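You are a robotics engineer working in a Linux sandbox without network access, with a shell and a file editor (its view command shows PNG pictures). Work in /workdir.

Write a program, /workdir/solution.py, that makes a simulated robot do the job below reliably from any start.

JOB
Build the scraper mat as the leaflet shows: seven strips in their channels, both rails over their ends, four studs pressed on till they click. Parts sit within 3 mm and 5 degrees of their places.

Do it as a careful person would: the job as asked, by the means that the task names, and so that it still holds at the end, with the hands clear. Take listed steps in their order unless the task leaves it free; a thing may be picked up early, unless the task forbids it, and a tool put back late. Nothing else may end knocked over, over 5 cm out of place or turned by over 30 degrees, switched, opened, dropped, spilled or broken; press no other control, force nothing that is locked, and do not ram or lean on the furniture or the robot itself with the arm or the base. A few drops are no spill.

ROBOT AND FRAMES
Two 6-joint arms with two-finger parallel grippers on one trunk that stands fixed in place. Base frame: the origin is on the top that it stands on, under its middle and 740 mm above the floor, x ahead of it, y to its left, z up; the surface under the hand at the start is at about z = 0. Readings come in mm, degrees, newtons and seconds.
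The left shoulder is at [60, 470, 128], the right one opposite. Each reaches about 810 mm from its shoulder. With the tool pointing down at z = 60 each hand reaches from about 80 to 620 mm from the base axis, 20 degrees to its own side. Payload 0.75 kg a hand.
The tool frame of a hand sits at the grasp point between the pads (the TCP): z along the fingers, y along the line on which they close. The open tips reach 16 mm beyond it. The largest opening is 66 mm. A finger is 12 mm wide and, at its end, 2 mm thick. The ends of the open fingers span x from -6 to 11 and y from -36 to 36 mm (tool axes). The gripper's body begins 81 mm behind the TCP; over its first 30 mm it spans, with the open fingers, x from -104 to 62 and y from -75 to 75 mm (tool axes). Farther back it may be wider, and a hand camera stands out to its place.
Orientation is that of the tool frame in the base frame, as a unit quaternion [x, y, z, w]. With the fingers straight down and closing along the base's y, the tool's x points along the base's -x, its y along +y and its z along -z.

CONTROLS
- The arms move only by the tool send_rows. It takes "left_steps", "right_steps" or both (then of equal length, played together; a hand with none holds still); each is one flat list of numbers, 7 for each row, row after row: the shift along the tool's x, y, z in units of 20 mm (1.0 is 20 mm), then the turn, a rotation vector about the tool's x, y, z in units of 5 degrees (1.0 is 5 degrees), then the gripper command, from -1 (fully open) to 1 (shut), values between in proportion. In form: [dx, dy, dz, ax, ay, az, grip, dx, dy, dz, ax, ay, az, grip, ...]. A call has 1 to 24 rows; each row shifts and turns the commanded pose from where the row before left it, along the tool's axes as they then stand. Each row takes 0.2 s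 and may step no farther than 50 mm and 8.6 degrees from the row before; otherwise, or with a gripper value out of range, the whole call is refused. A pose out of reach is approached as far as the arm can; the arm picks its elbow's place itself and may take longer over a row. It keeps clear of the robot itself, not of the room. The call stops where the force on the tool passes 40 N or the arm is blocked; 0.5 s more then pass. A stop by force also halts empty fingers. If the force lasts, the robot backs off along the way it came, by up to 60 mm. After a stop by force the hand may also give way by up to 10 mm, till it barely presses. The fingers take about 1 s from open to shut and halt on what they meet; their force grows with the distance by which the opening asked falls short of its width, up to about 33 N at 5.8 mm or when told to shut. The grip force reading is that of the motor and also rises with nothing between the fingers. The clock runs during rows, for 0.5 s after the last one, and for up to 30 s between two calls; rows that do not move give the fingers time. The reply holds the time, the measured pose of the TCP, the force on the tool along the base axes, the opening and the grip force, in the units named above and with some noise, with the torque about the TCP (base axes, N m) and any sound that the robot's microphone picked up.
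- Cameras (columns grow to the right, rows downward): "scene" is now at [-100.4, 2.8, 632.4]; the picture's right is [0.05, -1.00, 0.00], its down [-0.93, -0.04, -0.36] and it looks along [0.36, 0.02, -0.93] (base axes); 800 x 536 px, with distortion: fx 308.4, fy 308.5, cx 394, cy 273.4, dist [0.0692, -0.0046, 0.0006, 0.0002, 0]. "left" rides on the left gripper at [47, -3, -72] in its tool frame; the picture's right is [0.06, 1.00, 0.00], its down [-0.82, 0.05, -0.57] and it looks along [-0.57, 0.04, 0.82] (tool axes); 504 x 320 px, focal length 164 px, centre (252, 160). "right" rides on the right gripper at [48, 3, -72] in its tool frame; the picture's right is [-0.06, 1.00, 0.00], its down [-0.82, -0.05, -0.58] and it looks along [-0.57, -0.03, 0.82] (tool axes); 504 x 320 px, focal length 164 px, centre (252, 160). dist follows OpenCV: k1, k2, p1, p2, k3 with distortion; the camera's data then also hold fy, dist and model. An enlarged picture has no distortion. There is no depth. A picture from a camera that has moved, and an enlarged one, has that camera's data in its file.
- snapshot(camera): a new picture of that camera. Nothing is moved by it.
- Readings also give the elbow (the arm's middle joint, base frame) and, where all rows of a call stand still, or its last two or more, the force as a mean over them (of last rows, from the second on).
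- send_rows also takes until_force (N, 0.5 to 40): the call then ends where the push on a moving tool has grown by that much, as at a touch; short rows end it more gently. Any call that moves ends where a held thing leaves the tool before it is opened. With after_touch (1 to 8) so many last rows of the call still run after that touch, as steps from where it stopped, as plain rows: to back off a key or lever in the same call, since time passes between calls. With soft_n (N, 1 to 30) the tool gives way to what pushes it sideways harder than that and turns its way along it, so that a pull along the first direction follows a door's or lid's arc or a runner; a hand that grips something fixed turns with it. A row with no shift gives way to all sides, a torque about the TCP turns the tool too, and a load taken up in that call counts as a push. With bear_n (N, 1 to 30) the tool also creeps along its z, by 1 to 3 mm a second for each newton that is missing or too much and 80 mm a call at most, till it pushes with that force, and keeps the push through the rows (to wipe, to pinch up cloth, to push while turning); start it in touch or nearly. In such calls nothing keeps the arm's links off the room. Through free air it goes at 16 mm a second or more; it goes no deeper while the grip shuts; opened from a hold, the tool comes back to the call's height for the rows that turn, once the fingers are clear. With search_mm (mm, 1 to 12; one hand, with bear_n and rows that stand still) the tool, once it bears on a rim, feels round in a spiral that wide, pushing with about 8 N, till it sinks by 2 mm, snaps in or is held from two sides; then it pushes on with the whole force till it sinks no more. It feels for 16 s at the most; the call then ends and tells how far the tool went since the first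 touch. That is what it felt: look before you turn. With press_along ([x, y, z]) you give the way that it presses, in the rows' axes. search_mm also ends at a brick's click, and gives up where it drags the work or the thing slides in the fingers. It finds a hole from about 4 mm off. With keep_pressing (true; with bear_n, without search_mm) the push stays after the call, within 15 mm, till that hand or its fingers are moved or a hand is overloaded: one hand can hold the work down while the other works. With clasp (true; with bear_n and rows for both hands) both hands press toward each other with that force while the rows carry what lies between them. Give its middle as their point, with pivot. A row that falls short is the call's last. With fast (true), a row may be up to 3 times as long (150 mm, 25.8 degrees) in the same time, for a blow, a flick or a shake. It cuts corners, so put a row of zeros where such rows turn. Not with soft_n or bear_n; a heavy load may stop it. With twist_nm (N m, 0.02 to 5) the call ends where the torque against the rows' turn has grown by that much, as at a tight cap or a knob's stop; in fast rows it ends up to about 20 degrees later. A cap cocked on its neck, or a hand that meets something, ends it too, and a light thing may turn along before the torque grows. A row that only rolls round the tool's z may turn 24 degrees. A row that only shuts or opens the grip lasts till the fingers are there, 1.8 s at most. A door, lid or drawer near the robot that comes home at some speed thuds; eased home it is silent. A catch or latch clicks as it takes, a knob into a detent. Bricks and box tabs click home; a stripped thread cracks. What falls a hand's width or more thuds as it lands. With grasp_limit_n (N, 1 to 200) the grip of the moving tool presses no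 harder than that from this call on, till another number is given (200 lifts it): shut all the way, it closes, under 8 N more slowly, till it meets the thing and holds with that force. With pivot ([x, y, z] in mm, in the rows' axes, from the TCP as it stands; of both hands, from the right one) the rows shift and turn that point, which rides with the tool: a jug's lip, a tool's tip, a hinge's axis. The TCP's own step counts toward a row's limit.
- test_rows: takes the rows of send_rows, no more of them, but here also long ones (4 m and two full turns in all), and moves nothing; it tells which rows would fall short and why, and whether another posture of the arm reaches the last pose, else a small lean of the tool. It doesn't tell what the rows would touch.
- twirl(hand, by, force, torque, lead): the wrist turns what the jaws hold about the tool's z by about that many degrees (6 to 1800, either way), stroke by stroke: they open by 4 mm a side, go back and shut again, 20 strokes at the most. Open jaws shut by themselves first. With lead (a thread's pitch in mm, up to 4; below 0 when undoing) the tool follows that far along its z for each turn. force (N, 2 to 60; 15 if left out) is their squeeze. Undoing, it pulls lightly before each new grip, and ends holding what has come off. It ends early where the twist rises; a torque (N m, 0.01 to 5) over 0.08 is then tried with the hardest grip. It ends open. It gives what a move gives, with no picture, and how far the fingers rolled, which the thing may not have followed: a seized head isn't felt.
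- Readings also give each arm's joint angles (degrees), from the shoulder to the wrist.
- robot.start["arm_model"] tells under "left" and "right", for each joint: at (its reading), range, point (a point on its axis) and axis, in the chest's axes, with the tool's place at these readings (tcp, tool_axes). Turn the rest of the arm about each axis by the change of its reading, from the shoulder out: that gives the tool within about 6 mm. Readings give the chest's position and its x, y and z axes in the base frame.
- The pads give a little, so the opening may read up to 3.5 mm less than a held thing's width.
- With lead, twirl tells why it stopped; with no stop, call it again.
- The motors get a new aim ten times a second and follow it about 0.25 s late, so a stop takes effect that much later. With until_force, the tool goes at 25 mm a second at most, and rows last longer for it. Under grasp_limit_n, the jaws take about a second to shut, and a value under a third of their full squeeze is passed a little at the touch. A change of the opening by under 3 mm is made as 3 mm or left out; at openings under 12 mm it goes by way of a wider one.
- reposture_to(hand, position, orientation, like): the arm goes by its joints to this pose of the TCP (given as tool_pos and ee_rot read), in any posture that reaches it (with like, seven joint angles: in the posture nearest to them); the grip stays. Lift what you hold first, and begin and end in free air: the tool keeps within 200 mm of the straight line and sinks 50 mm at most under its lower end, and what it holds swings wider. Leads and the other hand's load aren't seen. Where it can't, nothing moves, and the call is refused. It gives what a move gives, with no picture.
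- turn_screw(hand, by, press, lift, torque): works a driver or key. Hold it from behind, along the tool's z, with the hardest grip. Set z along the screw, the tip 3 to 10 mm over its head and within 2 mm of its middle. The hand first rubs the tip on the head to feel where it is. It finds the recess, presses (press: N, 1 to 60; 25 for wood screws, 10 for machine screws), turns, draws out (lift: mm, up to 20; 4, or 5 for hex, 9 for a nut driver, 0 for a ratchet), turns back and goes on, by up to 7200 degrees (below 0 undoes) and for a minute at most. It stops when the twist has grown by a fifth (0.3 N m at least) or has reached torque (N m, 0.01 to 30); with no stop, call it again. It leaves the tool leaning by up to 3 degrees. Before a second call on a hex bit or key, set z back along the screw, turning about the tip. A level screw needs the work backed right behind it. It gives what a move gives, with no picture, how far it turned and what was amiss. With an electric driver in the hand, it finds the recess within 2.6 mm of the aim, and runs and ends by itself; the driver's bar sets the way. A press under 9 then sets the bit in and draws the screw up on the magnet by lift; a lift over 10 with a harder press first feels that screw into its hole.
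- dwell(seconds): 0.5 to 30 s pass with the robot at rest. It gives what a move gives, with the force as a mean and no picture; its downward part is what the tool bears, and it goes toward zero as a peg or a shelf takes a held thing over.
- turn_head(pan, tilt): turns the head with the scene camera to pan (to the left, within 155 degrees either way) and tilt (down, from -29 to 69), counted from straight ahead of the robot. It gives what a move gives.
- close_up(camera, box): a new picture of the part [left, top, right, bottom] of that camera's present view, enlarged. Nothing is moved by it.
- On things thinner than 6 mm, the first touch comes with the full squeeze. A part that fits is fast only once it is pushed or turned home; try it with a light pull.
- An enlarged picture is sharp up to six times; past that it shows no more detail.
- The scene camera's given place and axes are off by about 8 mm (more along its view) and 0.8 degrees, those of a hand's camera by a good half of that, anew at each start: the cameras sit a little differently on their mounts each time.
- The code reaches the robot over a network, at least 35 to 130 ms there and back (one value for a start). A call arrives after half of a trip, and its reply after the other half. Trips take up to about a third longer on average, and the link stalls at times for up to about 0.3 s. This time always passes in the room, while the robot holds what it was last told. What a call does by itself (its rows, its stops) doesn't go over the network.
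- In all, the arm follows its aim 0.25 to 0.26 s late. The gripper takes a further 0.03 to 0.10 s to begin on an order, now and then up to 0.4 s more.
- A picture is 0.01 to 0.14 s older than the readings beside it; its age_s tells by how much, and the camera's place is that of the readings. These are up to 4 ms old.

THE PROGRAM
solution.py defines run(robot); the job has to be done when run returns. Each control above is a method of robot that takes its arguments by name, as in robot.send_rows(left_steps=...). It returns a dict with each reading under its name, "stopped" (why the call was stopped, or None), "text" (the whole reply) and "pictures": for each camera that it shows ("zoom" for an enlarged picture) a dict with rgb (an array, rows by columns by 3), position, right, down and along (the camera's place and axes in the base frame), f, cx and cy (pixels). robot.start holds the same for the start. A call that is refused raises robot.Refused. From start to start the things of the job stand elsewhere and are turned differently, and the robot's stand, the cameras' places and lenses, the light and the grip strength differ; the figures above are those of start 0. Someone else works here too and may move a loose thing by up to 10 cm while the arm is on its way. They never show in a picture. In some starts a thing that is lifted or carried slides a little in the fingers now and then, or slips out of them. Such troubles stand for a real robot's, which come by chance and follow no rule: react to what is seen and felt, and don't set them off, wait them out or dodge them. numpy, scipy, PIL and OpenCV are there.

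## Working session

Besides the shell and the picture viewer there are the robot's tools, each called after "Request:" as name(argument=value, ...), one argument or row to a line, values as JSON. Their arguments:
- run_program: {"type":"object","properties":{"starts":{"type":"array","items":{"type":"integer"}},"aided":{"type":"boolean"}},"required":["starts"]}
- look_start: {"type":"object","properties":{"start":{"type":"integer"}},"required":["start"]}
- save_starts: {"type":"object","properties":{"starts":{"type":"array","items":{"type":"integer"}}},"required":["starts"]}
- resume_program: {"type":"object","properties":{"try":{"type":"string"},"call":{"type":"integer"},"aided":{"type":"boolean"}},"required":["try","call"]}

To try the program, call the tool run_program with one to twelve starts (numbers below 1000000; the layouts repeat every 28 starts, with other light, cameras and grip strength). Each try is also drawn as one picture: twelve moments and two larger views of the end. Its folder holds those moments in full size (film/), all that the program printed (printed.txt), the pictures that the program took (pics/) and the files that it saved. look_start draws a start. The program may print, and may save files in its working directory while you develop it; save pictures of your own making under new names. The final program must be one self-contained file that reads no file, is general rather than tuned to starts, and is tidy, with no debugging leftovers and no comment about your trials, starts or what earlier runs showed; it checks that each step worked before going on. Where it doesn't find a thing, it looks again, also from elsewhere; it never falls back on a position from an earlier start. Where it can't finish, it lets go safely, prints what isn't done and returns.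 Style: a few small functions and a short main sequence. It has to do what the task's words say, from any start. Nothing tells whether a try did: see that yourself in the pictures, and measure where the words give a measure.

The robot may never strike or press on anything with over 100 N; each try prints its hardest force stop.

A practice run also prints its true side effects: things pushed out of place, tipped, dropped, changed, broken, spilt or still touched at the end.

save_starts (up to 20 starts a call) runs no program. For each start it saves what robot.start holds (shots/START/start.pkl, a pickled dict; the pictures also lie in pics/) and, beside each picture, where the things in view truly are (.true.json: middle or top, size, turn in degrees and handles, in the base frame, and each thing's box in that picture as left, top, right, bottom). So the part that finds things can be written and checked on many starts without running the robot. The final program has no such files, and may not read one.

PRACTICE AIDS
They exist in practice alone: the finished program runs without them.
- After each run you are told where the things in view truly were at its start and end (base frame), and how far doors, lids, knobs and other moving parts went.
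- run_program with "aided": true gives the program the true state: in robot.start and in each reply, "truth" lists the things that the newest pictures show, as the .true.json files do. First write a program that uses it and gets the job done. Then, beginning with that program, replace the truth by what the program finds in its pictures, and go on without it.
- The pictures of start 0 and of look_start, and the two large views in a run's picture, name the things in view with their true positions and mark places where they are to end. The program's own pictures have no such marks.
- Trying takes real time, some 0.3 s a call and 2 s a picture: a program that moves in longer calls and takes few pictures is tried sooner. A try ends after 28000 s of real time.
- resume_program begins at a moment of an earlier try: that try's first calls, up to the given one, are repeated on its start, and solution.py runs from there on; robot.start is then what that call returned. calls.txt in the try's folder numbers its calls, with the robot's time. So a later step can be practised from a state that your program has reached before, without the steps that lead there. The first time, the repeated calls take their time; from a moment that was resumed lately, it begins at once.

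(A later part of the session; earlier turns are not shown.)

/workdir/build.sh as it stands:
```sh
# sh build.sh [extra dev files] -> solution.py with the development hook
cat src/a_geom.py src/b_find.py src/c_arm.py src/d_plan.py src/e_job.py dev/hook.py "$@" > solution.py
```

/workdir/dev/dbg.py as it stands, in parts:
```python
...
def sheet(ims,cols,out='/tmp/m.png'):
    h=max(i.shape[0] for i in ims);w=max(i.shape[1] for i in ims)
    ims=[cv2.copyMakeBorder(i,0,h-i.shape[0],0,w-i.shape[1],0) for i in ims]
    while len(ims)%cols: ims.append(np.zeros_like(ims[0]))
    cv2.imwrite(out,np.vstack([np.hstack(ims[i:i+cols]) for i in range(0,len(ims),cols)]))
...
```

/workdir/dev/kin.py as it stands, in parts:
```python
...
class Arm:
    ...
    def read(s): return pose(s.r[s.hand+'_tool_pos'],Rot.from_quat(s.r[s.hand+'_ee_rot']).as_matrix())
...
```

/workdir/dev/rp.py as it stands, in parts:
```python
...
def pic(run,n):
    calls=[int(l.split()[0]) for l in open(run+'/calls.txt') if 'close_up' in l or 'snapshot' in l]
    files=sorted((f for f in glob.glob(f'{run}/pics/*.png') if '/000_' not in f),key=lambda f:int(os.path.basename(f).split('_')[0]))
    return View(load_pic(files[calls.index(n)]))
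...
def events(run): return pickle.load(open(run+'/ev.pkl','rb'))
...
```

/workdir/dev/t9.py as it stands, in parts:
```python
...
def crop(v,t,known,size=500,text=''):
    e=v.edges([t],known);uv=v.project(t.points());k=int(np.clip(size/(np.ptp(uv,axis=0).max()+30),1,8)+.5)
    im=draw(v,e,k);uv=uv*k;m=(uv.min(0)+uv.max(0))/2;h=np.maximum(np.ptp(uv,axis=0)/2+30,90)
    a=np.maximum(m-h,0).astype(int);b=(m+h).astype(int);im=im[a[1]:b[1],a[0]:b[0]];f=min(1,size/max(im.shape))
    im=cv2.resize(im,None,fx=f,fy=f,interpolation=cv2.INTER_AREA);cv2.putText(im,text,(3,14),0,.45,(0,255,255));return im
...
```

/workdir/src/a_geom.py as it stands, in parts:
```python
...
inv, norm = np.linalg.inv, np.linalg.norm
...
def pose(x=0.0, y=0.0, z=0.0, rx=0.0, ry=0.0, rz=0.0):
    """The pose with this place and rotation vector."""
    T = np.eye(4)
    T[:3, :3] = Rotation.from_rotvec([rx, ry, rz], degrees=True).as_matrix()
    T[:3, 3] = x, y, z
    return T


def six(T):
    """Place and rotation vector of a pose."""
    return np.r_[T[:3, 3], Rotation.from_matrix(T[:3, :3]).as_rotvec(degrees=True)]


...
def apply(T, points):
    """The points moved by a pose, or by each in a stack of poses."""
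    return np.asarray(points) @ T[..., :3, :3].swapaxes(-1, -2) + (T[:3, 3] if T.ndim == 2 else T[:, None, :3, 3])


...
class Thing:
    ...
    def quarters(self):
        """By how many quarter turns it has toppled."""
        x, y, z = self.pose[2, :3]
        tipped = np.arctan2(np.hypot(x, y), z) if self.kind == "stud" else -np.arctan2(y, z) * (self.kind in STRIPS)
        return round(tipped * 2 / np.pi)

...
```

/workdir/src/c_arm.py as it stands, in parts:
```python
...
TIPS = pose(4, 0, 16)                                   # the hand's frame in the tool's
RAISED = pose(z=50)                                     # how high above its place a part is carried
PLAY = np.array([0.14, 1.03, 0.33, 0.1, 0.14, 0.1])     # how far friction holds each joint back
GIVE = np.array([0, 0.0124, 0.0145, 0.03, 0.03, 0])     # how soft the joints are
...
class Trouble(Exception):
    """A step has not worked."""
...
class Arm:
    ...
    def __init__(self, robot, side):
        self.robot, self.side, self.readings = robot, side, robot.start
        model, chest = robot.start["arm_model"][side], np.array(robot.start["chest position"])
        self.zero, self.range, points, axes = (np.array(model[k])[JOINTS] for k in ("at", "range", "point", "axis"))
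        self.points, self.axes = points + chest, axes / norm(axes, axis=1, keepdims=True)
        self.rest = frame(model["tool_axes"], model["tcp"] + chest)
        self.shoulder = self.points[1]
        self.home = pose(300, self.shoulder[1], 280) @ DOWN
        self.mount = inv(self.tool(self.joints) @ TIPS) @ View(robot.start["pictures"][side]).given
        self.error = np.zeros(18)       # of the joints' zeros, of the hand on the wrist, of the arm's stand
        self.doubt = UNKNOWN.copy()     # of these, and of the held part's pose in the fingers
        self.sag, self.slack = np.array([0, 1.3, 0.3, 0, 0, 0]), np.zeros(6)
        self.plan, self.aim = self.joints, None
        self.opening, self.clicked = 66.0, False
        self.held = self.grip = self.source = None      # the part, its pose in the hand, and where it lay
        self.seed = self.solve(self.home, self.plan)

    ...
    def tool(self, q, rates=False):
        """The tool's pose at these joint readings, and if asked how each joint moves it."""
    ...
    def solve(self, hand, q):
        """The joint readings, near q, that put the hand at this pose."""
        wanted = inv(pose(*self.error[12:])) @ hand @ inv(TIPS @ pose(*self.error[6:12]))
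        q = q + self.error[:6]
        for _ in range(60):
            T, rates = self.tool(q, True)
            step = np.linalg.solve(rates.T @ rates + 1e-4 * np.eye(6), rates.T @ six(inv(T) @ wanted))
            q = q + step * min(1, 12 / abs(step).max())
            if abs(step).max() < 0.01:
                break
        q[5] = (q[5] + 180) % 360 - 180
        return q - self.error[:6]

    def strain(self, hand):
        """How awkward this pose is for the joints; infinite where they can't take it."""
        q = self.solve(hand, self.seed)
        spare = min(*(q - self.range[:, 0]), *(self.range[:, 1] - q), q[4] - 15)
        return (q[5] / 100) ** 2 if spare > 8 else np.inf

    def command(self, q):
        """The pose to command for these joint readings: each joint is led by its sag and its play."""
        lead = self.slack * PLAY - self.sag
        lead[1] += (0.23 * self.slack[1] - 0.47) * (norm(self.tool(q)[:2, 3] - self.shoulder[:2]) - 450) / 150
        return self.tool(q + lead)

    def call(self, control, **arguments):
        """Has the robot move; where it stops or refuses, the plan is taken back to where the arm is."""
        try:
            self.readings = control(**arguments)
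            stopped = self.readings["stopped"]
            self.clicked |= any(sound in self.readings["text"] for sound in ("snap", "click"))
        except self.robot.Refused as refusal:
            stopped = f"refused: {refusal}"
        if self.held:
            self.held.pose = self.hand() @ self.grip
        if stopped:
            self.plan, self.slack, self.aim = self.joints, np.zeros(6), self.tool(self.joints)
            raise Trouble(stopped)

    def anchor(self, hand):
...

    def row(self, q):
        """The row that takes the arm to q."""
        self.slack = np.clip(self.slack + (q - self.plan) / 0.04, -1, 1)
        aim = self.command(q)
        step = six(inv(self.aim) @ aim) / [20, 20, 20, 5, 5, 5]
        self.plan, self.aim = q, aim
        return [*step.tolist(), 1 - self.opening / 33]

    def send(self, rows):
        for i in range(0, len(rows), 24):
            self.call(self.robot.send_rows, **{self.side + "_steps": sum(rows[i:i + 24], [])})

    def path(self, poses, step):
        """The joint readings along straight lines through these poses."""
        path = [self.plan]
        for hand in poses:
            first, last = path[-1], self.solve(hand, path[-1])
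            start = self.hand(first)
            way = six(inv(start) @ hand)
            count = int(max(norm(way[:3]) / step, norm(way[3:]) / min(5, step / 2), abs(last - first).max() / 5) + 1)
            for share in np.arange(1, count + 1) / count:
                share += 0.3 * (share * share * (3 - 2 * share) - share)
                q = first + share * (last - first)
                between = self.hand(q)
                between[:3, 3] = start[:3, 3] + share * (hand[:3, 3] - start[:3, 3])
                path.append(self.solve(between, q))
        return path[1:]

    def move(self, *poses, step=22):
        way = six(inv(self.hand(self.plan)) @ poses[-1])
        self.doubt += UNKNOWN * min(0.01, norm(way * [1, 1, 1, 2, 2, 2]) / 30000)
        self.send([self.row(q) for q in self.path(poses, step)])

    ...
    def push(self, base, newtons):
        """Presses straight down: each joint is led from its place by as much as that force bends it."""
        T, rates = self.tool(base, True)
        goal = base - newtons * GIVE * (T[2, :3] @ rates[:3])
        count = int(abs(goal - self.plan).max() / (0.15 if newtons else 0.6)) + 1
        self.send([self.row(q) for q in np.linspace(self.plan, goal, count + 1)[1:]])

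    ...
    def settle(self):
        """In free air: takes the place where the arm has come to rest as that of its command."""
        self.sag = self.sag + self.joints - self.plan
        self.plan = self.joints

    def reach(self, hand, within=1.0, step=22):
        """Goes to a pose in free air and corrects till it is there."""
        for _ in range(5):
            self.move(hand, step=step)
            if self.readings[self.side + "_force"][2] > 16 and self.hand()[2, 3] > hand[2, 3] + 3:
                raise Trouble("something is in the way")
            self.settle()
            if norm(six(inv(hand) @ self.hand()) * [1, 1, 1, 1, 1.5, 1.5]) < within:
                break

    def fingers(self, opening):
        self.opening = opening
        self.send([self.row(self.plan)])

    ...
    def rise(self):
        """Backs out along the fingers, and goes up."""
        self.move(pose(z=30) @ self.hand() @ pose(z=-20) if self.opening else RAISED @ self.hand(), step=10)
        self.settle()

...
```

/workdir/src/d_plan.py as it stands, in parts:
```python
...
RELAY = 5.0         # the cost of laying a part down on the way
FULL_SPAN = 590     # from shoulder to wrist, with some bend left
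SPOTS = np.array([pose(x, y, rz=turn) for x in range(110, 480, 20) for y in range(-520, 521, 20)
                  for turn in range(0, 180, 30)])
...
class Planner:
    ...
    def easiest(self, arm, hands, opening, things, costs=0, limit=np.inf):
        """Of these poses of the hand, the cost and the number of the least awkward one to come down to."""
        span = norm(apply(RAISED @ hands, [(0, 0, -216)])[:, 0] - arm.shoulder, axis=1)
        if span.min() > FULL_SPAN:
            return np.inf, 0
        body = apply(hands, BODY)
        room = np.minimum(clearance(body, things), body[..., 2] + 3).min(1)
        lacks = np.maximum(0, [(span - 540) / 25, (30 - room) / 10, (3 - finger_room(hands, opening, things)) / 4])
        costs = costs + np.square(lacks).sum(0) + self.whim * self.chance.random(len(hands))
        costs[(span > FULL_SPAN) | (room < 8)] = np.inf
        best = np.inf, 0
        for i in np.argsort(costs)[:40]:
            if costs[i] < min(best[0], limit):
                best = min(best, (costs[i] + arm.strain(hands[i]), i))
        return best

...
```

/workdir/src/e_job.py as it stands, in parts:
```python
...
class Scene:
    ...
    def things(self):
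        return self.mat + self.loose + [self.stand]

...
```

```bash
cd /workdir
grep -h "recognise stud" runs/018_*/log.txt | grep -v "> 0.0" | cut -c1-130 | awk '{print}' | head -60; cat dev/dbg.py; cat dev/t9.py
```

```text
[32]   recognise stud [ 332. -380.    0.] -> 3.4 1.00 stud [ 332.2 -381.9    6.    -0.    -0.    -2.8] q0 
[33]   recognise stud [ 296. -308.    0.] -> 3.4 1.00 stud [ 297.8 -309.4    6.    -0.    -0.    -0.6] q0 
[34]   recognise stud [ 176. -272.    0.] -> 3.4 1.00 stud [ 178.1 -272.     6.     0.     0.     0.1] q0 
[35]   recognise stud [ 188. -332.    0.] -> 3.4 1.00 stud [ 190.9 -335.1    6.     0.    -0.     1.1] q0 
[363]   recognise stud [168.  40.   0.] -> 3.3 0.98 stud [167.4  40.5   6.   -0.    0.   -0.6] q0 
[34]   recognise stud [ 516. -280.    0.] -> 3.4 1.00 stud [ 519.6 -281.3    6.    -0.    -0.     3.2] q0 
[35]   recognise stud [ 452. -172.    0.] -> 3.4 1.00 stud [ 451.6 -170.1    9.7    0.     0.   -15.2] q1 
[36]   recognise stud [   4. -212.    0.] -> 3.4 1.00 stud [   5.4 -214.3    6.     0.     0.    -0.7] q0 
[37]   recognise stud [ 460. -264.    0.] -> 3.4 1.00 stud [ 461.  -266.5    6.    -0.    -0.     2.2] q0 
[340]   recognise stud [ 420. -192.    0.] -> 3.9 1.00 stud [ 423.7 -193.1    4.9   -0.    -0.     0.6] q2 
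[363]   recognise stud [ 404. -224.    0.] -> 3.9 1.00 stud [ 402.5 -222.9    9.6   -0.     0.   179.8] q1 
[381]   recognise stud [ 404. -220.    0.] -> 3.4 1.00 stud [ 406.7 -220.4    6.    -0.    -0.     0.8] q0 
[401]   recognise stud [128. -60.   0.] -> 3.2 0.97 stud [130.9 -58.6   6.    0.    0.   -0.4] q0 
[463]   recognise stud [128.   0.   0.] -> 3.2 0.97 stud [130.7   0.4   6.    0.    0.   -0.3] q0 
[32]   recognise stud [ 576. -320.    0.] -> 3.4 1.00 stud [ 574.7 -317.6    9.6   -0.    -0.   -30.2] q1 
[33]   recognise stud [ 200. -240.    0.] -> 3.4 1.00 stud [ 200.  -242.2    6.     0.     0.    -0.4] q0 
[34]   recognise stud [ 436. -172.    0.] -> 3.4 1.00 stud [ 435.4 -173.     9.7    0.     0.   -17.7] q1 
[35]   recognise stud [ 112. -120.    0.] -> 3.4 1.00 stud [ 114.4 -120.4    6.     0.     0.    -0.1] q0 
[31]   recognise stud [ 268. -316.    0.] -> 3.4 1.00 stud [ 269.8 -315.1    6.    -0.    -0.    -2.7] q0 
[32]   recognise stud [ 400. -192.    0.] -> 3.4 1.00 stud [ 403.1 -193.2    6.    -0.    -0.    -1.2] q0 
[33]   recognise stud [ 144. -272.    0.] -> 3.4 1.00 stud [ 146.8 -273.9    6.     0.     0.    -2.7] q0 
[34]   recognise stud [  88. -148.    0.] -> 3.4 1.00 stud [  89.9 -146.2    6.     0.     0.    -0.1] q0 
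[648]   recognise stud [128.  -4.   0.] -> 3.2 0.97 stud [127.3  -1.7   6.    0.    0.   -0.5] q0 
[799]   recognise stud [240. -40.   0.] -> 3.1 1.00 stud [226.2 -36.6  33.5  17.   40.6 -43.2] q1 askew
[815]   recognise stud [204. -52.   0.] -> 3.9 1.00 stud [204.4 -51.9   4.9  -0.   -0.    0.4] q2 
[839]   recognise stud [ 208. -196.    0.] -> 3.9 1.00 stud [ 207.6 -193.4    9.6   -0.     0.   119.2] q1 
[859]   recognise stud [ 228. -224.    0.] -> 3.4 1.00 stud [ 229.4 -223.9    6.     0.     0.     0.6] q0 
[873]   recognise stud [ 264. -164.    0.] -> 3.4 1.00 stud [ 266.1 -165.8    6.     0.     0.     1.2] q0 
[32]   recognise stud [ 128. -268.    0.] -> 3.4 1.00 stud [ 129.2 -266.8    6.     0.     0.    -1.4] q0 
[33]   recognise stud [ 596. -264.    0.] -> 3.4 1.00 stud [ 598.4 -264.1    6.    -0.    -0.    -2.3] q0 
[34]   recognise stud [ 604. -208.    0.] -> 3.4 1.00 stud [ 607.6 -208.8    6.    -0.    -0.    -0.2] q0 
[35]   recognise stud [ 36. -84.   0.] -> 3.4 1.00 stud [ 36.5 -85.6   6.    0.    0.    2.3] q0 
[395]   recognise stud [168.  40.   0.] -> 3.3 0.98 stud [170.1  39.6   6.   -0.    0.   -0.7] q0 
[31]   recognise stud [ 388. -268.    0.] -> 3.4 1.00 stud [ 388.7 -269.9    6.    -0.    -0.     1.2] q0 
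[32]   recognise stud [172. -68.   0.] -> 3.4 1.00 stud [172.5 -66.3   6.    0.    0.   -1. ] q0 
[33]   recognise stud [ 576. -152.    0.] -> 3.4 1.00 stud [ 580.2 -153.7    6.    -0.    -0.     1.5] q0 
[34]   recognise stud [100.   0.   0.] -> 3.2 0.97 stud [99.9  0.9  6.   0.   0.   1.6] q0 
[577]   recognise stud [ 576. -152.    0.] -> 3.4 1.00 stud [ 581.2 -153.2    6.    -0.    -0.     1.2] q0 
[602]   recognise stud [ 580. -152.    0.] -> 3.4 1.00 stud [ 578.3 -152.2    9.6   -0.    -0.   -12. ] q1 
[617]   recognise stud [ 580. -144.    0.] -> 3.4 1.00 stud [ 582.5 -143.2    6.    -0.    -0.     0.4] q0 
import sys,pickle,json,glob,os
import numpy as np,cv2
np.set_printoptions(precision=2,suppress=True,linewidth=200)
def overlay(view,edges,k=1,W=None,gam=.7,text=''):
    im=cv2.resize((255*(view.rgb[:,:,::-1]/255.)**gam).astype(np.uint8),None,fx=k,fy=k,interpolation=cv2.INTER_CUBIC)
    P=edges[:,:3] if W is None else edges[:,:3]@W[:3,:3].T+W[:3,3]
    for (u,v),l in zip(view.project(P),edges[:,6]):
        if abs(u)<3000 and abs(v)<3000: cv2.circle(im,(int(((u+.5)*k-.5)*16),int(((v+.5)*k-.5)*16)),9 if k==1 else 14,[(255,0,255),(0,255,255),(255,80,0)][int(l)],-1,cv2.LINE_AA,4)
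    cv2.putText(im,text,(5,im.shape[0]-8),0,.5,(0,255,0));return im
def sheet(ims,cols,out='/tmp/m.png'):
    h=max(i.shape[0] for i in ims);w=max(i.shape[1] for i in ims)
    ims=[cv2.copyMakeBorder(i,0,h-i.shape[0],0,w-i.shape[1],0) for i in ims]
    while len(ims)%cols: ims.append(np.zeros_like(ims[0]))
    cv2.imwrite(out,np.vstack([np.hstack(ims[i:i+cols]) for i in range(0,len(ims),cols)]))
KIND={'grey felt strip':'grey','black brush strip':'brush','red felt strip':'red','green felt strip':'green','locking rail':'rail','yellow press stud':'stud','rubber mat bed':'bed'}
def truth_list(s):
    th={}
    for c in ['scene','left','right']:
        for t in json.load(open(f'/workdir/shots/{s%28}/pics/000_{c}.true.json'))['things']: th[(t['name'],tuple(t['centre']))]=t
    out=[(KIND[t['name']],t['centre'][0],t['centre'][1],t['yaw']+(0 if 'rail' in t['name'] else 90)) for t in th.values() if t['name'] in KIND]
    if not any(o[0]=='bed' for o in out): out.append(('bed',345,0,0))
    return out
def load_pic(f):
    d=json.load(open(f.replace('.png','.json')));d={k:(np.array(v) if isinstance(v,list) else v) for k,v in d.items()};d['rgb']=cv2.imread(f)[:,:,::-1];return d
exec(open('/workdir/dev/rp.py').read())
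import time
def load(run,call,kind):
    run='runs/'+run;E=[e for e in events(run) if e['what']=='refit']
    L=[e['call'] for e in E if e['kind']=='leaflet'];w=[c for c in L if c<call-10];before=w[-1] if w[-1]>21 else 20
    call=[c for c in L if c>=call][0]-1
    bedv=pic(run,call);whole=pic(run,call+1)
    e=[e for e in E if e['call']==call and e['kind']=='bed'][0];err=inv(bedv.given)@e['views'][0][1]
    bef=pic(run,before)
    for v in(bedv,whole,bef): v.pose=v.given@err
    known=[Thing('bed',e['pose'])]+[t for t in things(e['others']) if t.kind!='bed']
    cand=[t for t in known if t.kind==kind and not lies_there(t,bedv if bedv.shows(t.points()).all() else whole,known,3)]
    known=[t for t in known if t not in cand]
    return whole,bef,known,lambda t: bedv if bedv.shows(t.points()).all() else whole
def crop(v,t,known,size=500,text=''):
    e=v.edges([t],known);uv=v.project(t.points());k=int(np.clip(size/(np.ptp(uv,axis=0).max()+30),1,8)+.5)
    im=draw(v,e,k);uv=uv*k;m=(uv.min(0)+uv.max(0))/2;h=np.maximum(np.ptp(uv,axis=0)/2+30,90)
    a=np.maximum(m-h,0).astype(int);b=(m+h).astype(int);im=im[a[1]:b[1],a[0]:b[0]];f=min(1,size/max(im.shape))
    im=cv2.resize(im,None,fx=f,fy=f,interpolation=cv2.INTER_AREA);cv2.putText(im,text,(3,14),0,.45,(0,255,255));return im
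def table(v,kind,p,known):
    out=[]
    for thing in landings(v,kind,p,known):
        s0=six(thing.pose@thing.stance());q=thing.quarters();roll=np.degrees(np.arctan2(*thing.pose[2,1:3]))
        spread = tumbling if thing.askew_in else sliding
        refit(thing, [v], known, np.multiply(spread(thing, 5), [1 + (kind != 'stud'), 1, 1, 1, 1, 1]), 100)
        match = refit(thing, [v], known, spread(thing, 1.5), 10)
        n=len(v.edges([thing],known));sc=(match.mean()-.45-.08*bool(thing.askew_in))*n**.5
        print('   roll %4.0f'%roll,'ask' if thing.askew_in else 'tab','z %.0f'%s0[2],'->',six(thing.pose@thing.stance()).round(0),thing.quarters(),match,n,'%.1f'%sc,'sunk %.1f %.1f'%(clearance(thing.points(),known).min(),thing.points()[:,2].min()))
        out.append((sc,thing))
    return [t for _,t in sorted(out,key=lambda o:-o[0])]
if __name__=='__main__':
  ims=[]
  for run,call,kind in (('017_start111',46,'green'),('017_start122',295,'grey'),('017_start113',352,'rail'),('017_start121',636,'stud')):
    whole,bef,known,closer=load(run,call,kind)
    p=candidates(whole,kind,known,bef)[int(kind=='grey')];v=closer(Thing(kind,p));print(run,six(p))
    ts=table(v,kind,p,known) if kind!='stud' else [recognise(v,kind,p,known)]
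    ims+=[crop(v,t,known) for t in ts[:2]]
  h=max(i.shape[0] for i in ims);cv2.imwrite('/tmp/m.png',np.hstack([cv2.copyMakeBorder(i,0,h-i.shape[0],0,4,0) for i in ims]))
```

```bash
cd /workdir; cat > dev/t10.py <<'E'
exec(open('/workdir/dev/t9.py').read().split("if __name__")[0])
def rec_event(run,call):
    run='runs/'+run;e=[e for e in events(run) if e['what']=='recognise' and e['call']==call][0]
    c,p,s=e['view'];v=pic(run,c);v.pose=p;v.solids=s
    return v,e['kind'],e['place'],things(e['others']),e['found']
if __name__=='__main__':
    ims=[]
    for run,call in (('018_start112',35),('018_start113',32),('018_start113',34),('018_start122',602),('018_start112',340),('018_start112',363),('018_start118',815),('018_start118',839),('018_start118',799),('018_start112',34)):
        v,kind,place,known,found=rec_event(run,call)
        t=Thing(kind,found);ims.append(crop(v,t,known,250,f'{run[-3:]} {call} q{t.quarters()}'))
    sheet(ims,5)
E
python3 dev/t10.py
```

```text
(no output)
```

View /tmp/m.png

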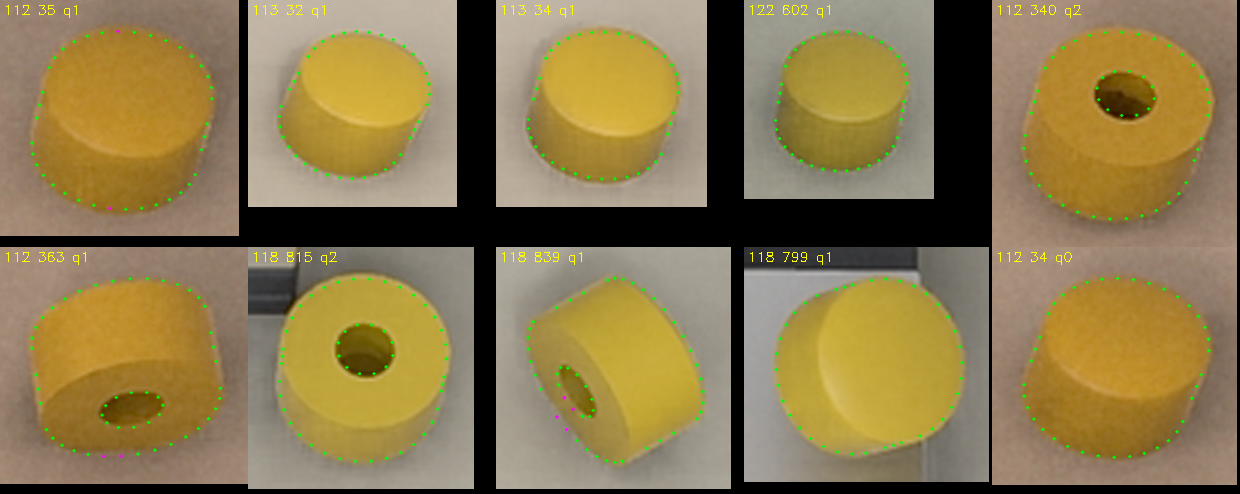

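```bash
cd /workdir; awk -F'[][]' '$2>=152 && $2<=296' runs/018_start118/log.txt | grep -v "refit\|learn . 200\|learn . 1 \|empty" | grep -A14 -E "^\[(172|259|277)\] PICK [lr]" | cut -c1-175; ls runs/018_start118/film | head -20
```

```text
[172] PICK right red [ 169.8 -123.9   10.1    0.     0.   -28.6] q-2  cost 5.6 hold [  0.   0.   1.   0.   0. 180.] goal [ 194.1 -187.1   26.4   39.9 -149.   -66.3]
[174]   r 31 at [ 171.7 -124.2   72.5] off [ 1.9 -0.3 -0.6] [-0.   0.  -0.4] dq [-0.29  0.13 -0.06 -0.02 -0.03  0.08] F [ -2.5 -10.3  -0.3] gap 43.1 0.1 t 228.1
[176]   r 3 at [ 169.9 -120.5   29.4] off [0.7 3.  1.3] [ 0.1 -0.1  0.3] dq [ 0.1   0.29 -0.73 -0.1   0.33 -0.14] F [1.5 3.1 5.4] gap 43.1 0.0 t 229.4
[177]   r 1 at [ 169.  -124.3   27.8] off [-0.2 -0.7 -0.3] [ 0.2 -0.1 -0.1] dq [-0.   -0.21  0.37 -0.   -0.37  0.06] F [ 2.6 13.1 -1.9] gap 43.1 0.0 t 230.2
[179]   r 4 at [ 167.8 -123.9   11.9] off [-1.  -0.7  0.8] [ 0.   0.1 -0.3] dq [ 0.04 -0.23  0.15  0.16  0.09  0.23] F [-0.7  2.7  4.6] gap 43.1 0.0 t 231.7
[180]   r 1 at [ 168.7 -124.9    8.8] off [-0.  -1.6 -2.3] [-0.4 -0.1  0.2] dq [ 0.04  0.27  0.15 -0.24 -0.01  0.03] F [-3.1 -7.3  2.2] gap 43.1 0.0 t 232.6
[181]   r 1 at [ 169.2 -122.8   12.6] off [0.4 0.5 1.5] [0.1 0.  0.1] dq [-0.06 -0.13 -0.15  0.06  0.19 -0.17] F [-1.6 -2.2 -7.9] gap 43.1 0.1 t 233.4
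[182]   r 1 at [ 169.3 -122.3   11.9] off [0.6 1.  0.8] [ 0.2 -0.  -0. ] dq [-0.06 -0.03 -0.15  0.06 -0.01 -0.07] F [ 1.  -0.5  2.9] gap 43.1 0.1 t 234.3
[183]   r 1 at [ 169.3 -122.3   10.6] off [-0.  -0.  -1.3] [-0.1  0.   0. ] dq [ 0.   0.2  0.   0.  -0.1  0. ] F [1.  2.8 6.6] gap 22.9 33.1 t 235.4
[184]   r 5 at [ 166.5 -123.6   57.8] off [-2.9 -1.3 -2.9] [-0.1  0.   0.1] dq [ 0.38 -0.04  0.68 -0.03 -0.54  0.34] F [ 0.4 -1.2 -7.4] gap 22.9 33.3 t 237.0
[184] PICK -> [-0.   0.  -0.5 -0.   0.1  0. ]
[184] PUT_DOWN [ 194.1 -187.1   26.4   39.9 -149.   -66.3]
[186]   r 26 at [ 194.3 -178.8   72.5] off [4.1 1.5 3.1] [ 0.2 -0.9  0.2] dq [-0.07 -0.18 -0.78 -0.44  0.03  0.11] F [ 8.   5.5 -3.7] gap 22.9 33.5 t 243.7
[188]   learn r 100 match 0.90 0.98 86 shift [0. 0. 0.] [0. 0. 0.] [ 0.2  0.2  0.2  0.  -0.1  0. ]
[188]   learn r 100 match 0.54 0.74 184 shift [-0.5 -1.8  0. ] [ 0.05 -0.05  0.15] [ 0.6 -0.  -0.4  0.   0.3  0. ]
--
[259] PICK right red [ 223.5 -219.8   10.1    0.     0.   -90.8] q2  cost 6.5 hold [  0.    0.    1.    0.   12.6 179.6] goal [ 185.9 -172.9   26.4  -39.9  149.   -66.3]
[260]   r 18 at [ 225.9 -219.    72.9] off [ 2.5  0.8 -0.2] [-0.2  0.  -0.4] dq [-0.2   0.48 -0.53 -0.1   0.19  0.26] F [-5.9 -8.7 -1.4] gap 43.4 0.0 t 351.9
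[262]   r 3 at [ 225.2 -218.2   29.9] off [0.9 1.2 1.8] [ 0.2 -0.1 -0.3] dq [-0.02 -0.16 -0.24  0.05  0.12  0.26] F [2.  1.2 5.3] gap 43.4 0.1 t 353.3
[264]   r 4 at [ 223.2 -219.2   12.1] off [ 0.  -0.6  1. ] [-0.1  0.2  0.2] dq [-0.13 -0.1  -0.1   0.06  0.38 -0.3 ] F [1.6 1.8 5.3] gap 43.4 0.0 t 354.9
[265]   r 1 at [ 223.5 -218.9   12.1] off [ 0.3  0.3 -0. ] [ 0.1 -0.1 -0. ] dq [ 0.   0.   0.   0.  -0.1  0. ] F [2.  1.9 6.4] gap 23.2 33.7 t 356.1
[266]   r 5 at [ 221.7 -220.2   58.6] off [-1.7 -1.3 -3.5] [0.2 0.2 0.6] dq [-0.02  0.03  0.76  0.24 -0.72 -0.83] F [-2.2 -2.  -8.8] gap 23.2 33.3 t 357.7
[266] PICK -> [-0.3  0.   1.  -0.   0.  -0. ]
[266] PUT_DOWN [ 185.9 -172.9   26.4  -39.9  149.   -66.3]
[267]   r 21 at [ 188.9 -178.7   69.5] off [-0.1  0.2 -0.9] [ 0.   0.1 -0.1] dq [-0.05  0.13 -0.06  0.11 -0.06  0.02] F [ -1.2 -13.6   0. ] gap 23.2 32.6 t 362.8
[269]   learn r 100 match 0.60 0.95 86 shift [0. 0. 0.] [ 0. -0.  0.] [ 0.2  0.1  0.4  0.  -0.1  0.2]
[269]   learn r 100 match 0.92 0.60 59 shift [-0.1 -0.1 -0. ] [ 0.   -0.02  0.02] [ 0.5 -0.  -0.1  0.1  0.   0. ]
[270]   r 5 at [ 188.7 -176.8   30.3] off [-0.7  1.5  1.7] [ 0.3 -0.4 -0.3] dq [ 0.15 -0.06 -0.34  0.02  0.3   0.44] F [-0.8  3.5  4. ] gap 23.2 33.2 t 364.6
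[271]   r 3 at [ 189.5 -178.5   17.6] off [ 0.1 -0.1 -1. ] [-0.1  0.3 -0.1] dq [-0.15  0.17 -0.1   0.2  -0.03 -0.21] F [-0.4  4.9  3.7] gap 23.2 33.0 t 365.7
[272]   r 1 at [ 189.6 -178.4   16.8] off [ 0.   0.1 -0.8] [-0.   0.1  0.1] dq [ 0.   0.1  0.   0.  -0.1 -0.1] F [ 0.5  2.9 -0.7] gap 33.5 0.3 t 366.5
[273]   r 5 at [ 183.8 -166.8   58.4] off [ 1.6 -1.4 -1.8] [-0.1  0.2  0. ] dq [-0.27  0.05  0.32 -0.03 -0.36 -0.21] F [ 0.8 -2.8 -7.4] gap 33.5 0.1 t 368.1
--
[277] PICK right red [ 185.1 -173.    12.    -0.     0.    29.7] q-1  cost 7.1 hold [0. 0. 1. 0. 0. 0.] goal [ 163.6 -163.7   10.8   25.2   43.6  113.7]
[278]   r 18 at [ 187.1 -175.3   72.1] off [ 2.  -2.4 -2.9] [-0.3  0.5 -0.6] dq [-0.75  0.35  0.2   0.42 -0.08 -0.32] F [-4.  -9.4 -0.5] gap 43.4 0.1 t 379.8
[280]   r 2 at [ 183.2 -171.5   33.8] off [-1.3  1.7  3.8] [ 0.2 -0.1  0.2] dq [ 0.35 -0.4  -0.35 -0.01  0.54  0.14] F [0.9 2.6 5.1] gap 43.4 0.0 t 380.9
[281]   r 1 at [ 185.3 -173.1   29. ] off [ 0.7  0.1 -1. ] [ 0.3 -0.2  0.2] dq [-0.05 -0.    0.25 -0.11 -0.56 -0.16] F [1.7 1.9 6.3] gap 43.4 0.1 t 381.7
[283]   r 4 at [ 186.1 -173.6   12.5] off [ 1.8 -0.2 -0.5] [-0.1 -0.1 -0. ] dq [-0.19  0.19 -0.15 -0.2   0.03 -0.02] F [1.3 2.7 4.8] gap 43.4 0.1 t 383.3
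[284]   r 1 at [ 184.5 -173.5   12.7] off [ 0.2 -0.1 -0.3] [-0.   0.1  0.1] dq [-0.09  0.09 -0.05  0.1   0.03 -0.22] F [ 3.2  8.9 -4.2] gap 43.4 0.2 t 384.3
[285]   r 1 at [ 184.1 -173.1   13.2] off [-0.5  0.4  0.6] [ 0.2  0.1 -0. ] dq [ 0.  -0.1  0.   0.2  0.  -0.1] F [ 3.   7.3 -0.2] gap 21.1 32.8 t 385.4
[286]   r 6 at [ 182.8 -173.6   61.9] off [-1.3 -0.6 -1.3] [0.2 0.2 0.3] dq [-0.02 -0.12  0.43  0.31 -0.41 -0.44] F [ -0.6  -1.4 -10. ] gap 21.1 33.2 t 387.2
[286] PICK -> [ 0.  -0.2  0.   0.  -0.   0.1]
[286] PUT_DOWN [ 163.6 -163.7   10.8   25.2   43.6  113.7]
[287]   r 20 at [ 169.6 -158.6   73.3] off [0.3 1.9 3.5] [ 0.8  0.4 -0.7] dq [-0.13 -0.33 -0.57  0.67  0.19 -0.03] F [-1.4 11.  -3.5] gap 21.1 33.1 t 392.2
[289]   learn r 100 match 1.00 1.00 125 shift [0. 0. 0.] [-0.  0.  0.] [ 0.2  0.1  0.2  0.  -0.1 -0.3]
[289]   learn r 100 match 1.00 1.00 45 shift [-1.7 -0.8  0. ] [-0.   -0.09  0.01] [-0.7  0.1 -0.   0.1  0.   0.5]
[290]   r 5 at [ 169.7 -160.    25.4] off [ 0.8 -0.  -2.2] [-0.5 -0.   0.2] dq [-0.24  0.44 -0.06 -0.23 -0.22 -0.16] F [-2.7  3.4  4.3] gap 21.1 33.1 t 394.1
[291]   r 2 at [ 168.9 -159.8   16.5] off [-0.   0.1 -1. ] [-0.2 -0.3  0.4] dq [ 0.06  0.3   0.1  -0.6   0.06  0.29] F [0.  3.3 6. ] gap 21.1 32.9 t 395.0
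00_0s.png
01_41s.png
02_78s.png
03_125s.png
04_192s.png
05_310s.png
06_427s.png
07_619s.png
08_723s.png
09_897s.png
10_1049s.png
11_1256s.png
```

```bash
cd /workdir
for r in 111 112 118 121 122; do echo == $r; grep -E "PUSH|TROUBLE in press|PRESS" runs/018_start$r/log.txt | awk '/PUSH/{ if ($0 ~ /CLICK/ && !c) {print prev; print; c=1}; prev=$0; next} /PRESS *$/{c=0; next} /TROUBLE/{if(!c) print prev; print; next}' | cut -c1-100; done
```

```text
== 111
[412] PUSH 34 [-1.5  1.7  1.1] [456.2 132.6  31.6] 
[412] TROUBLE in press stopped in row 3 (left hand): the force on the tool passed its limit at 40 N 
[412] PUSH 34 [-1.5  1.7  1.1] [456.2 132.6  31.6] 
[423] PUSH 10 [ 8.4 -7.5 18.7] [457.5 133.3  30.3] CLICK
[471] PUSH 13 [ 3.  -5.6 20.5] [239.  134.9  31.9] 
[472] PUSH 16 [ 5.7 -9.5 21.7] [239.1 135.3  31.4] CLICK
[519] PUSH 25 [-1.1 -1.8 24. ] [ 455.3 -138.8   28.8] 
[520] PUSH 28 [11.9  8.8 26.2] [ 455.9 -138.4   28. ] CLICK
[567] PUSH 22 [ 0.7  2.1 21.4] [ 239.  -141.8   28.3] 
[568] PUSH 25 [ 4.4  9.1 24. ] [ 240.  -141.4   27.8] CLICK
== 112
[435] PUSH 19 [ 6.9 -5.1 25.3] [410.3 170.3  32. ] 
[436] PUSH 22 [13.5 -8.3 22.5] [410.4 170.3  31.6] CLICK
[501] PUSH 13 [ 2.5 -6.5 20.5] [193.1 174.   30.6] 
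[502] PUSH 16 [ 3.9 -9.2 22. ] [192.9 174.9  29.6] CLICK
[553] PUSH 16 [ 4.1  2.5 23.7] [ 412.3 -101.1   29.4] 
[554] PUSH 19 [-3.6 -4.  21.3] [ 412.2 -101.3   28.4] CLICK
[600] PUSH 16 [ 0.9  5.3 22.9] [ 195.8 -102.8   30.8] 
[601] PUSH 19 [ 0.5  2.5 18.3] [ 195.8 -102.7   30.3] CLICK
== 118
[622] PUSH 22 [14.2 -5.1 28.3] [448.  236.8  31. ] 
[623] PUSH 25 [16.7 -7.3 32.9] [448.6 236.6  31.5] CLICK
[690] PUSH 22 [ 8.2 -9.9 26.3] [230.6 243.5  31.3] 
[691] PUSH 25 [ 6.8 -8.1 26.4] [230.8 243.4  30.8] CLICK
[742] PUSH 28 [-3.7 -4.3  1.5] [446.3 -31.   29. ] 
[742] TROUBLE in press stopped in row 3 (right hand): the force on the tool passed its limit at 40 N
[759] PUSH 19 [-6.7 -7.  20.8] [448.7 -30.5  28.8] 
[760] PUSH 22 [-8.  -9.4 18.6] [448.6 -30.6  27.8] CLICK
[923] PUSH 22 [-0.3  8.6 22.2] [232.5 -31.4  31.8] 
[924] PUSH 25 [ 0.6  3.4 26.6] [232.5 -31.6  31.3] CLICK
== 121
[442] PUSH 16 [11.1 -8.8 21. ] [454.3 132.8  31.4] 
[443] PUSH 19 [11.6 -9.7 18.2] [454.1 132.2  31. ] CLICK
[527] PUSH 16 [ 2.6 -7.1 24.5] [235.1 137.7  31.9] 
[528] PUSH 19 [  4.4 -10.5  28.5] [234.4 137.5  31. ] CLICK
[578] PUSH 25 [ 9.4  7.3 30.1] [ 449.1 -138.1   29.4] 
[579] PUSH 28 [-1.9 -1.4 -0.4] [ 448.7 -138.7   29.7] CLICK
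[579] TROUBLE in press stopped in row 3 (right hand): the force on the tool passed its limit at 40 N
[637] PUSH 22 [ 5.4  8.7 28.6] [ 230.8 -138.5   32.3] 
[638] PUSH 25 [ 5.4 10.1 27.9] [ 230.3 -139.4   30.6] CLICK
== 122
[445] PUSH 19 [11.1 -7.6 22.1] [454.4 235.1  31. ] 
[446] PUSH 22 [13.4 -8.3 26.5] [454.1 235.3  29.7] CLICK
[489] PUSH 10 [ 2.6 -4.9 15.2] [238.5 233.7  30.8] 
[490] PUSH 13 [ 5.5 -5.1 14.4] [238.1 234.2  30. ] CLICK
[543] PUSH 13 [-0.7 -1.8 17.3] [455.9 -35.9  30.6] 
[544] PUSH 16 [-9.  -9.7 16.1] [455.8 -36.   30.1] CLICK
[661] PUSH 22 [  4.4 -15.   26.7] [240.4 -44.7  34.5] 
[662] PUSH 25 [-0.7  3.  22.9] [239.8 -44.6  33.1] CLICK
```

```bash
cd /workdir; cp -r src src_v4; cat > /tmp/ed.py <<'E'
import re
def sub(f,a,b):
    s=open(f).read();assert s.count(a)==1,(f,a,s.count(a));open(f,'w').write(s.replace(a,b))
E
cat > /tmp/e1.py <<'E'
exec(open('/tmp/ed.py').read())
C='src/c_arm.py';D='src/d_plan.py';J='src/e_job.py';B='src/b_find.py'
sub(C,'''RAISED = pose(z=50) ''','''WRIST = (0, 0, -200)                                    # in the tool's frame
FULL_SPAN = 598                                         # from shoulder to wrist, with some bend left
RAISED = pose(z=50) ''')
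sub(C,'''PLAY = np.array([0.14''','''SAG = np.array([0, 1.3, 0.3, 0, 0, 0])                  # how far each joint hangs below its command
PLAY = np.array([0.14''')
sub(C,'self.sag, self.slack = np.array([0, 1.3, 0.3, 0, 0, 0]), np.zeros(6)','self.sag, self.slack = SAG, np.zeros(6)')
sub(C,'''        """The joint readings, near q, that put the hand at this pose."""
        wanted = inv(pose(*self.error[12:])) @ hand @ inv(TIPS @ pose(*self.error[6:12]))
        q = q + self.error[:6]
''','''        """The joint readings, near q, that put the hand at this pose, or as near as a bent elbow allows."""
        wanted = inv(pose(*self.error[12:])) @ hand @ inv(TIPS @ pose(*self.error[6:12]))
        span = apply(wanted, WRIST) - self.shoulder
        wanted, q = pose(*span * min(0, FULL_SPAN / norm(span) - 1)) @ wanted, q + self.error[:6]
''')
sub(C,'''        """How awkward this pose is for the joints; infinite where they can't take it."""
        q = self.solve(hand, self.seed)
        spare = min(*(q - self.range[:, 0]), *(self.range[:, 1] - q), q[4] - 15)
        return (q[5] / 100) ** 2 if spare > 8 else np.inf
''','''        """How awkward it is for the joints to come down to this pose; infinite where they can't."""
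        q = self.solve(hand, self.seed)
        spare = min(*(q - self.range[:, 0]), *(self.range[:, 1] - q), q[4] - 15)
        span = norm(apply(RAISED @ self.tool(q), WRIST) - self.shoulder)
        elbow = max(0, span - 540) / 20
        return (q[5] / 100) ** 2 + elbow ** 2 if spare > 8 and span < FULL_SPAN - 4 else np.inf
''')
sub(C,'''        """Has the robot move; where it stops or refuses, the plan is taken back to where the arm is."""
        try:
            self.readings = control(**arguments)
            stopped = self.readings["stopped"]
            self.clicked |= any(sound in self.readings["text"] for sound in ("snap", "click"))
        except self.robot.Refused as refusal:
            stopped = f"refused: {refusal}"
        if self.held:
            self.held.pose = self.hand() @ self.grip
        if stopped:
            self.plan, self.slack, self.aim = self.joints, np.zeros(6), self.tool(self.joints)
            raise Trouble(stopped)
''','''        """Has the robot move; where it stops, the plan is taken back to where the arm is."""
        try:
            self.readings = control(**arguments)
        except self.robot.Refused as refusal:
            raise Trouble(f"refused: {refusal}") from None
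        self.clicked |= any(sound in self.readings["text"] for sound in ("snap", "click"))
        if self.held:
            self.held.pose = self.hand() @ self.grip
        if self.readings["stopped"]:
            self.plan, self.aim, self.sag, self.slack = self.joints, self.tool(self.joints), SAG, np.zeros(6)
            raise Trouble(self.readings["stopped"])
''')
s=open(C).read()
a=s.index('    def row(self, q):');b=s.index('    def path(self')
s=s[:a]+'''    def send(self, path):
        """Takes the arm through these joint readings: a row for each, or more where one would be too long."""
        rows = []
        for q in path:
            self.slack, self.plan = np.clip(self.slack + (q - self.plan) / 0.04, -1, 1), q
            start, way = self.aim, six(inv(self.aim) @ self.command(q))
            for share in np.linspace(0, 1, int(max(norm(way[:3]) / 48, norm(way[3:]) / 8.4)) + 2)[1:]:
                aim = start @ pose(*share * way)
                rows.append([*(six(inv(self.aim) @ aim) / [20, 20, 20, 5, 5, 5]).tolist(), 1 - self.opening / 33])
                self.aim = aim
        for i in range(0, len(rows), 24):
            self.call(self.robot.send_rows, **{self.side + "_steps": sum(rows[i:i + 24], [])})

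'''+s[b:]
open(C,'w').write(s)
sub(C,'self.send([self.row(q) for q in self.path(poses, step)])','self.send(self.path(poses, step))')
sub(C,'self.send([self.row(q) for q in np.linspace(self.plan, goal, count + 1)[1:]])','self.send(np.linspace(self.plan, goal, count + 1)[1:])')
sub(C,'self.send([self.row(self.plan)])','self.send([self.plan])')
sub(C,'''        self.sag = self.sag + self.joints - self.plan
''','''        self.sag = np.clip(self.sag + self.joints - self.plan, SAG - 3, SAG + 3)
''')
sub(C,'''            if norm(six(inv(hand) @ self.hand()) * [1, 1, 1, 1, 1.5, 1.5]) < within:
                break
''','''            miss = norm(six(inv(hand) @ self.hand()) * [1, 1, 1, 1, 1.5, 1.5])
            if miss < within:
                break
        if miss > 10:
            raise Trouble("the arm doesn't get there")
''')
sub(C,'''        """Backs out along the fingers, and goes up."""
        self.move(pose(z=30) @ self.hand() @ pose(z=-20) if self.opening else RAISED @ self.hand(), step=10)
''','''        """Goes up. Open fingers first back out, the flatter the more one of them lies under the other."""
        hand = self.hand()
        clear = pose(*-20 * abs(hand[2, 1]) * hand[:2, 2]) @ hand @ pose(z=-20) if self.opening else pose(z=20) @ hand
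        self.move(clear, pose(z=30) @ clear, step=10)
''')
sub(D,'''FULL_SPAN = 590     # from shoulder to wrist, with some bend left
''','')
sub(D,'''        span = norm(apply(RAISED @ hands, [(0, 0, -216)])[:, 0] - arm.shoulder, axis=1)
''','''        span = arm.span(RAISED @ hands)
''')
sub(D,'[(span - 540) / 25,','[(span - 540) / 20,')
sub(D,'span.min() > FULL_SPAN:','span.min() > FULL_SPAN - 4:')
sub(D,'costs[(span > FULL_SPAN) |','costs[(span > FULL_SPAN - 4) |')
E
python3 /tmp/e1.py; grep -n "span" src/*.py
```

```text
src/b_find.py:52:    span = int(np.hypot(length, width) / 2 / CELL) + 8
src/b_find.py:53:    grid = np.stack(np.mgrid[-span:span + 1, -span:span + 1, 0:1], -1)[:, :, 0] * CELL
src/c_arm.py:79:        span = apply(wanted, WRIST) - self.shoulder
src/c_arm.py:80:        wanted, q = pose(*span * min(0, FULL_SPAN / norm(span) - 1)) @ wanted, q + self.error[:6]
src/c_arm.py:94:        span = norm(apply(RAISED @ self.tool(q), WRIST) - self.shoulder)
src/c_arm.py:95:        elbow = max(0, span - 540) / 20
src/c_arm.py:96:        return (q[5] / 100) ** 2 + elbow ** 2 if spare > 8 and span < FULL_SPAN - 4 else np.inf
src/d_plan.py:62:        span = arm.span(RAISED @ hands)
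src/d_plan.py:63:        if span.min() > FULL_SPAN - 4:
src/d_plan.py:67:        lacks = np.maximum(0, [(span - 540) / 20, (30 - room) / 10, (3 - finger_room(hands, opening, things)) / 4])
src/d_plan.py:69:        costs[(span > FULL_SPAN - 4) | (room < 8)] = np.inf
```

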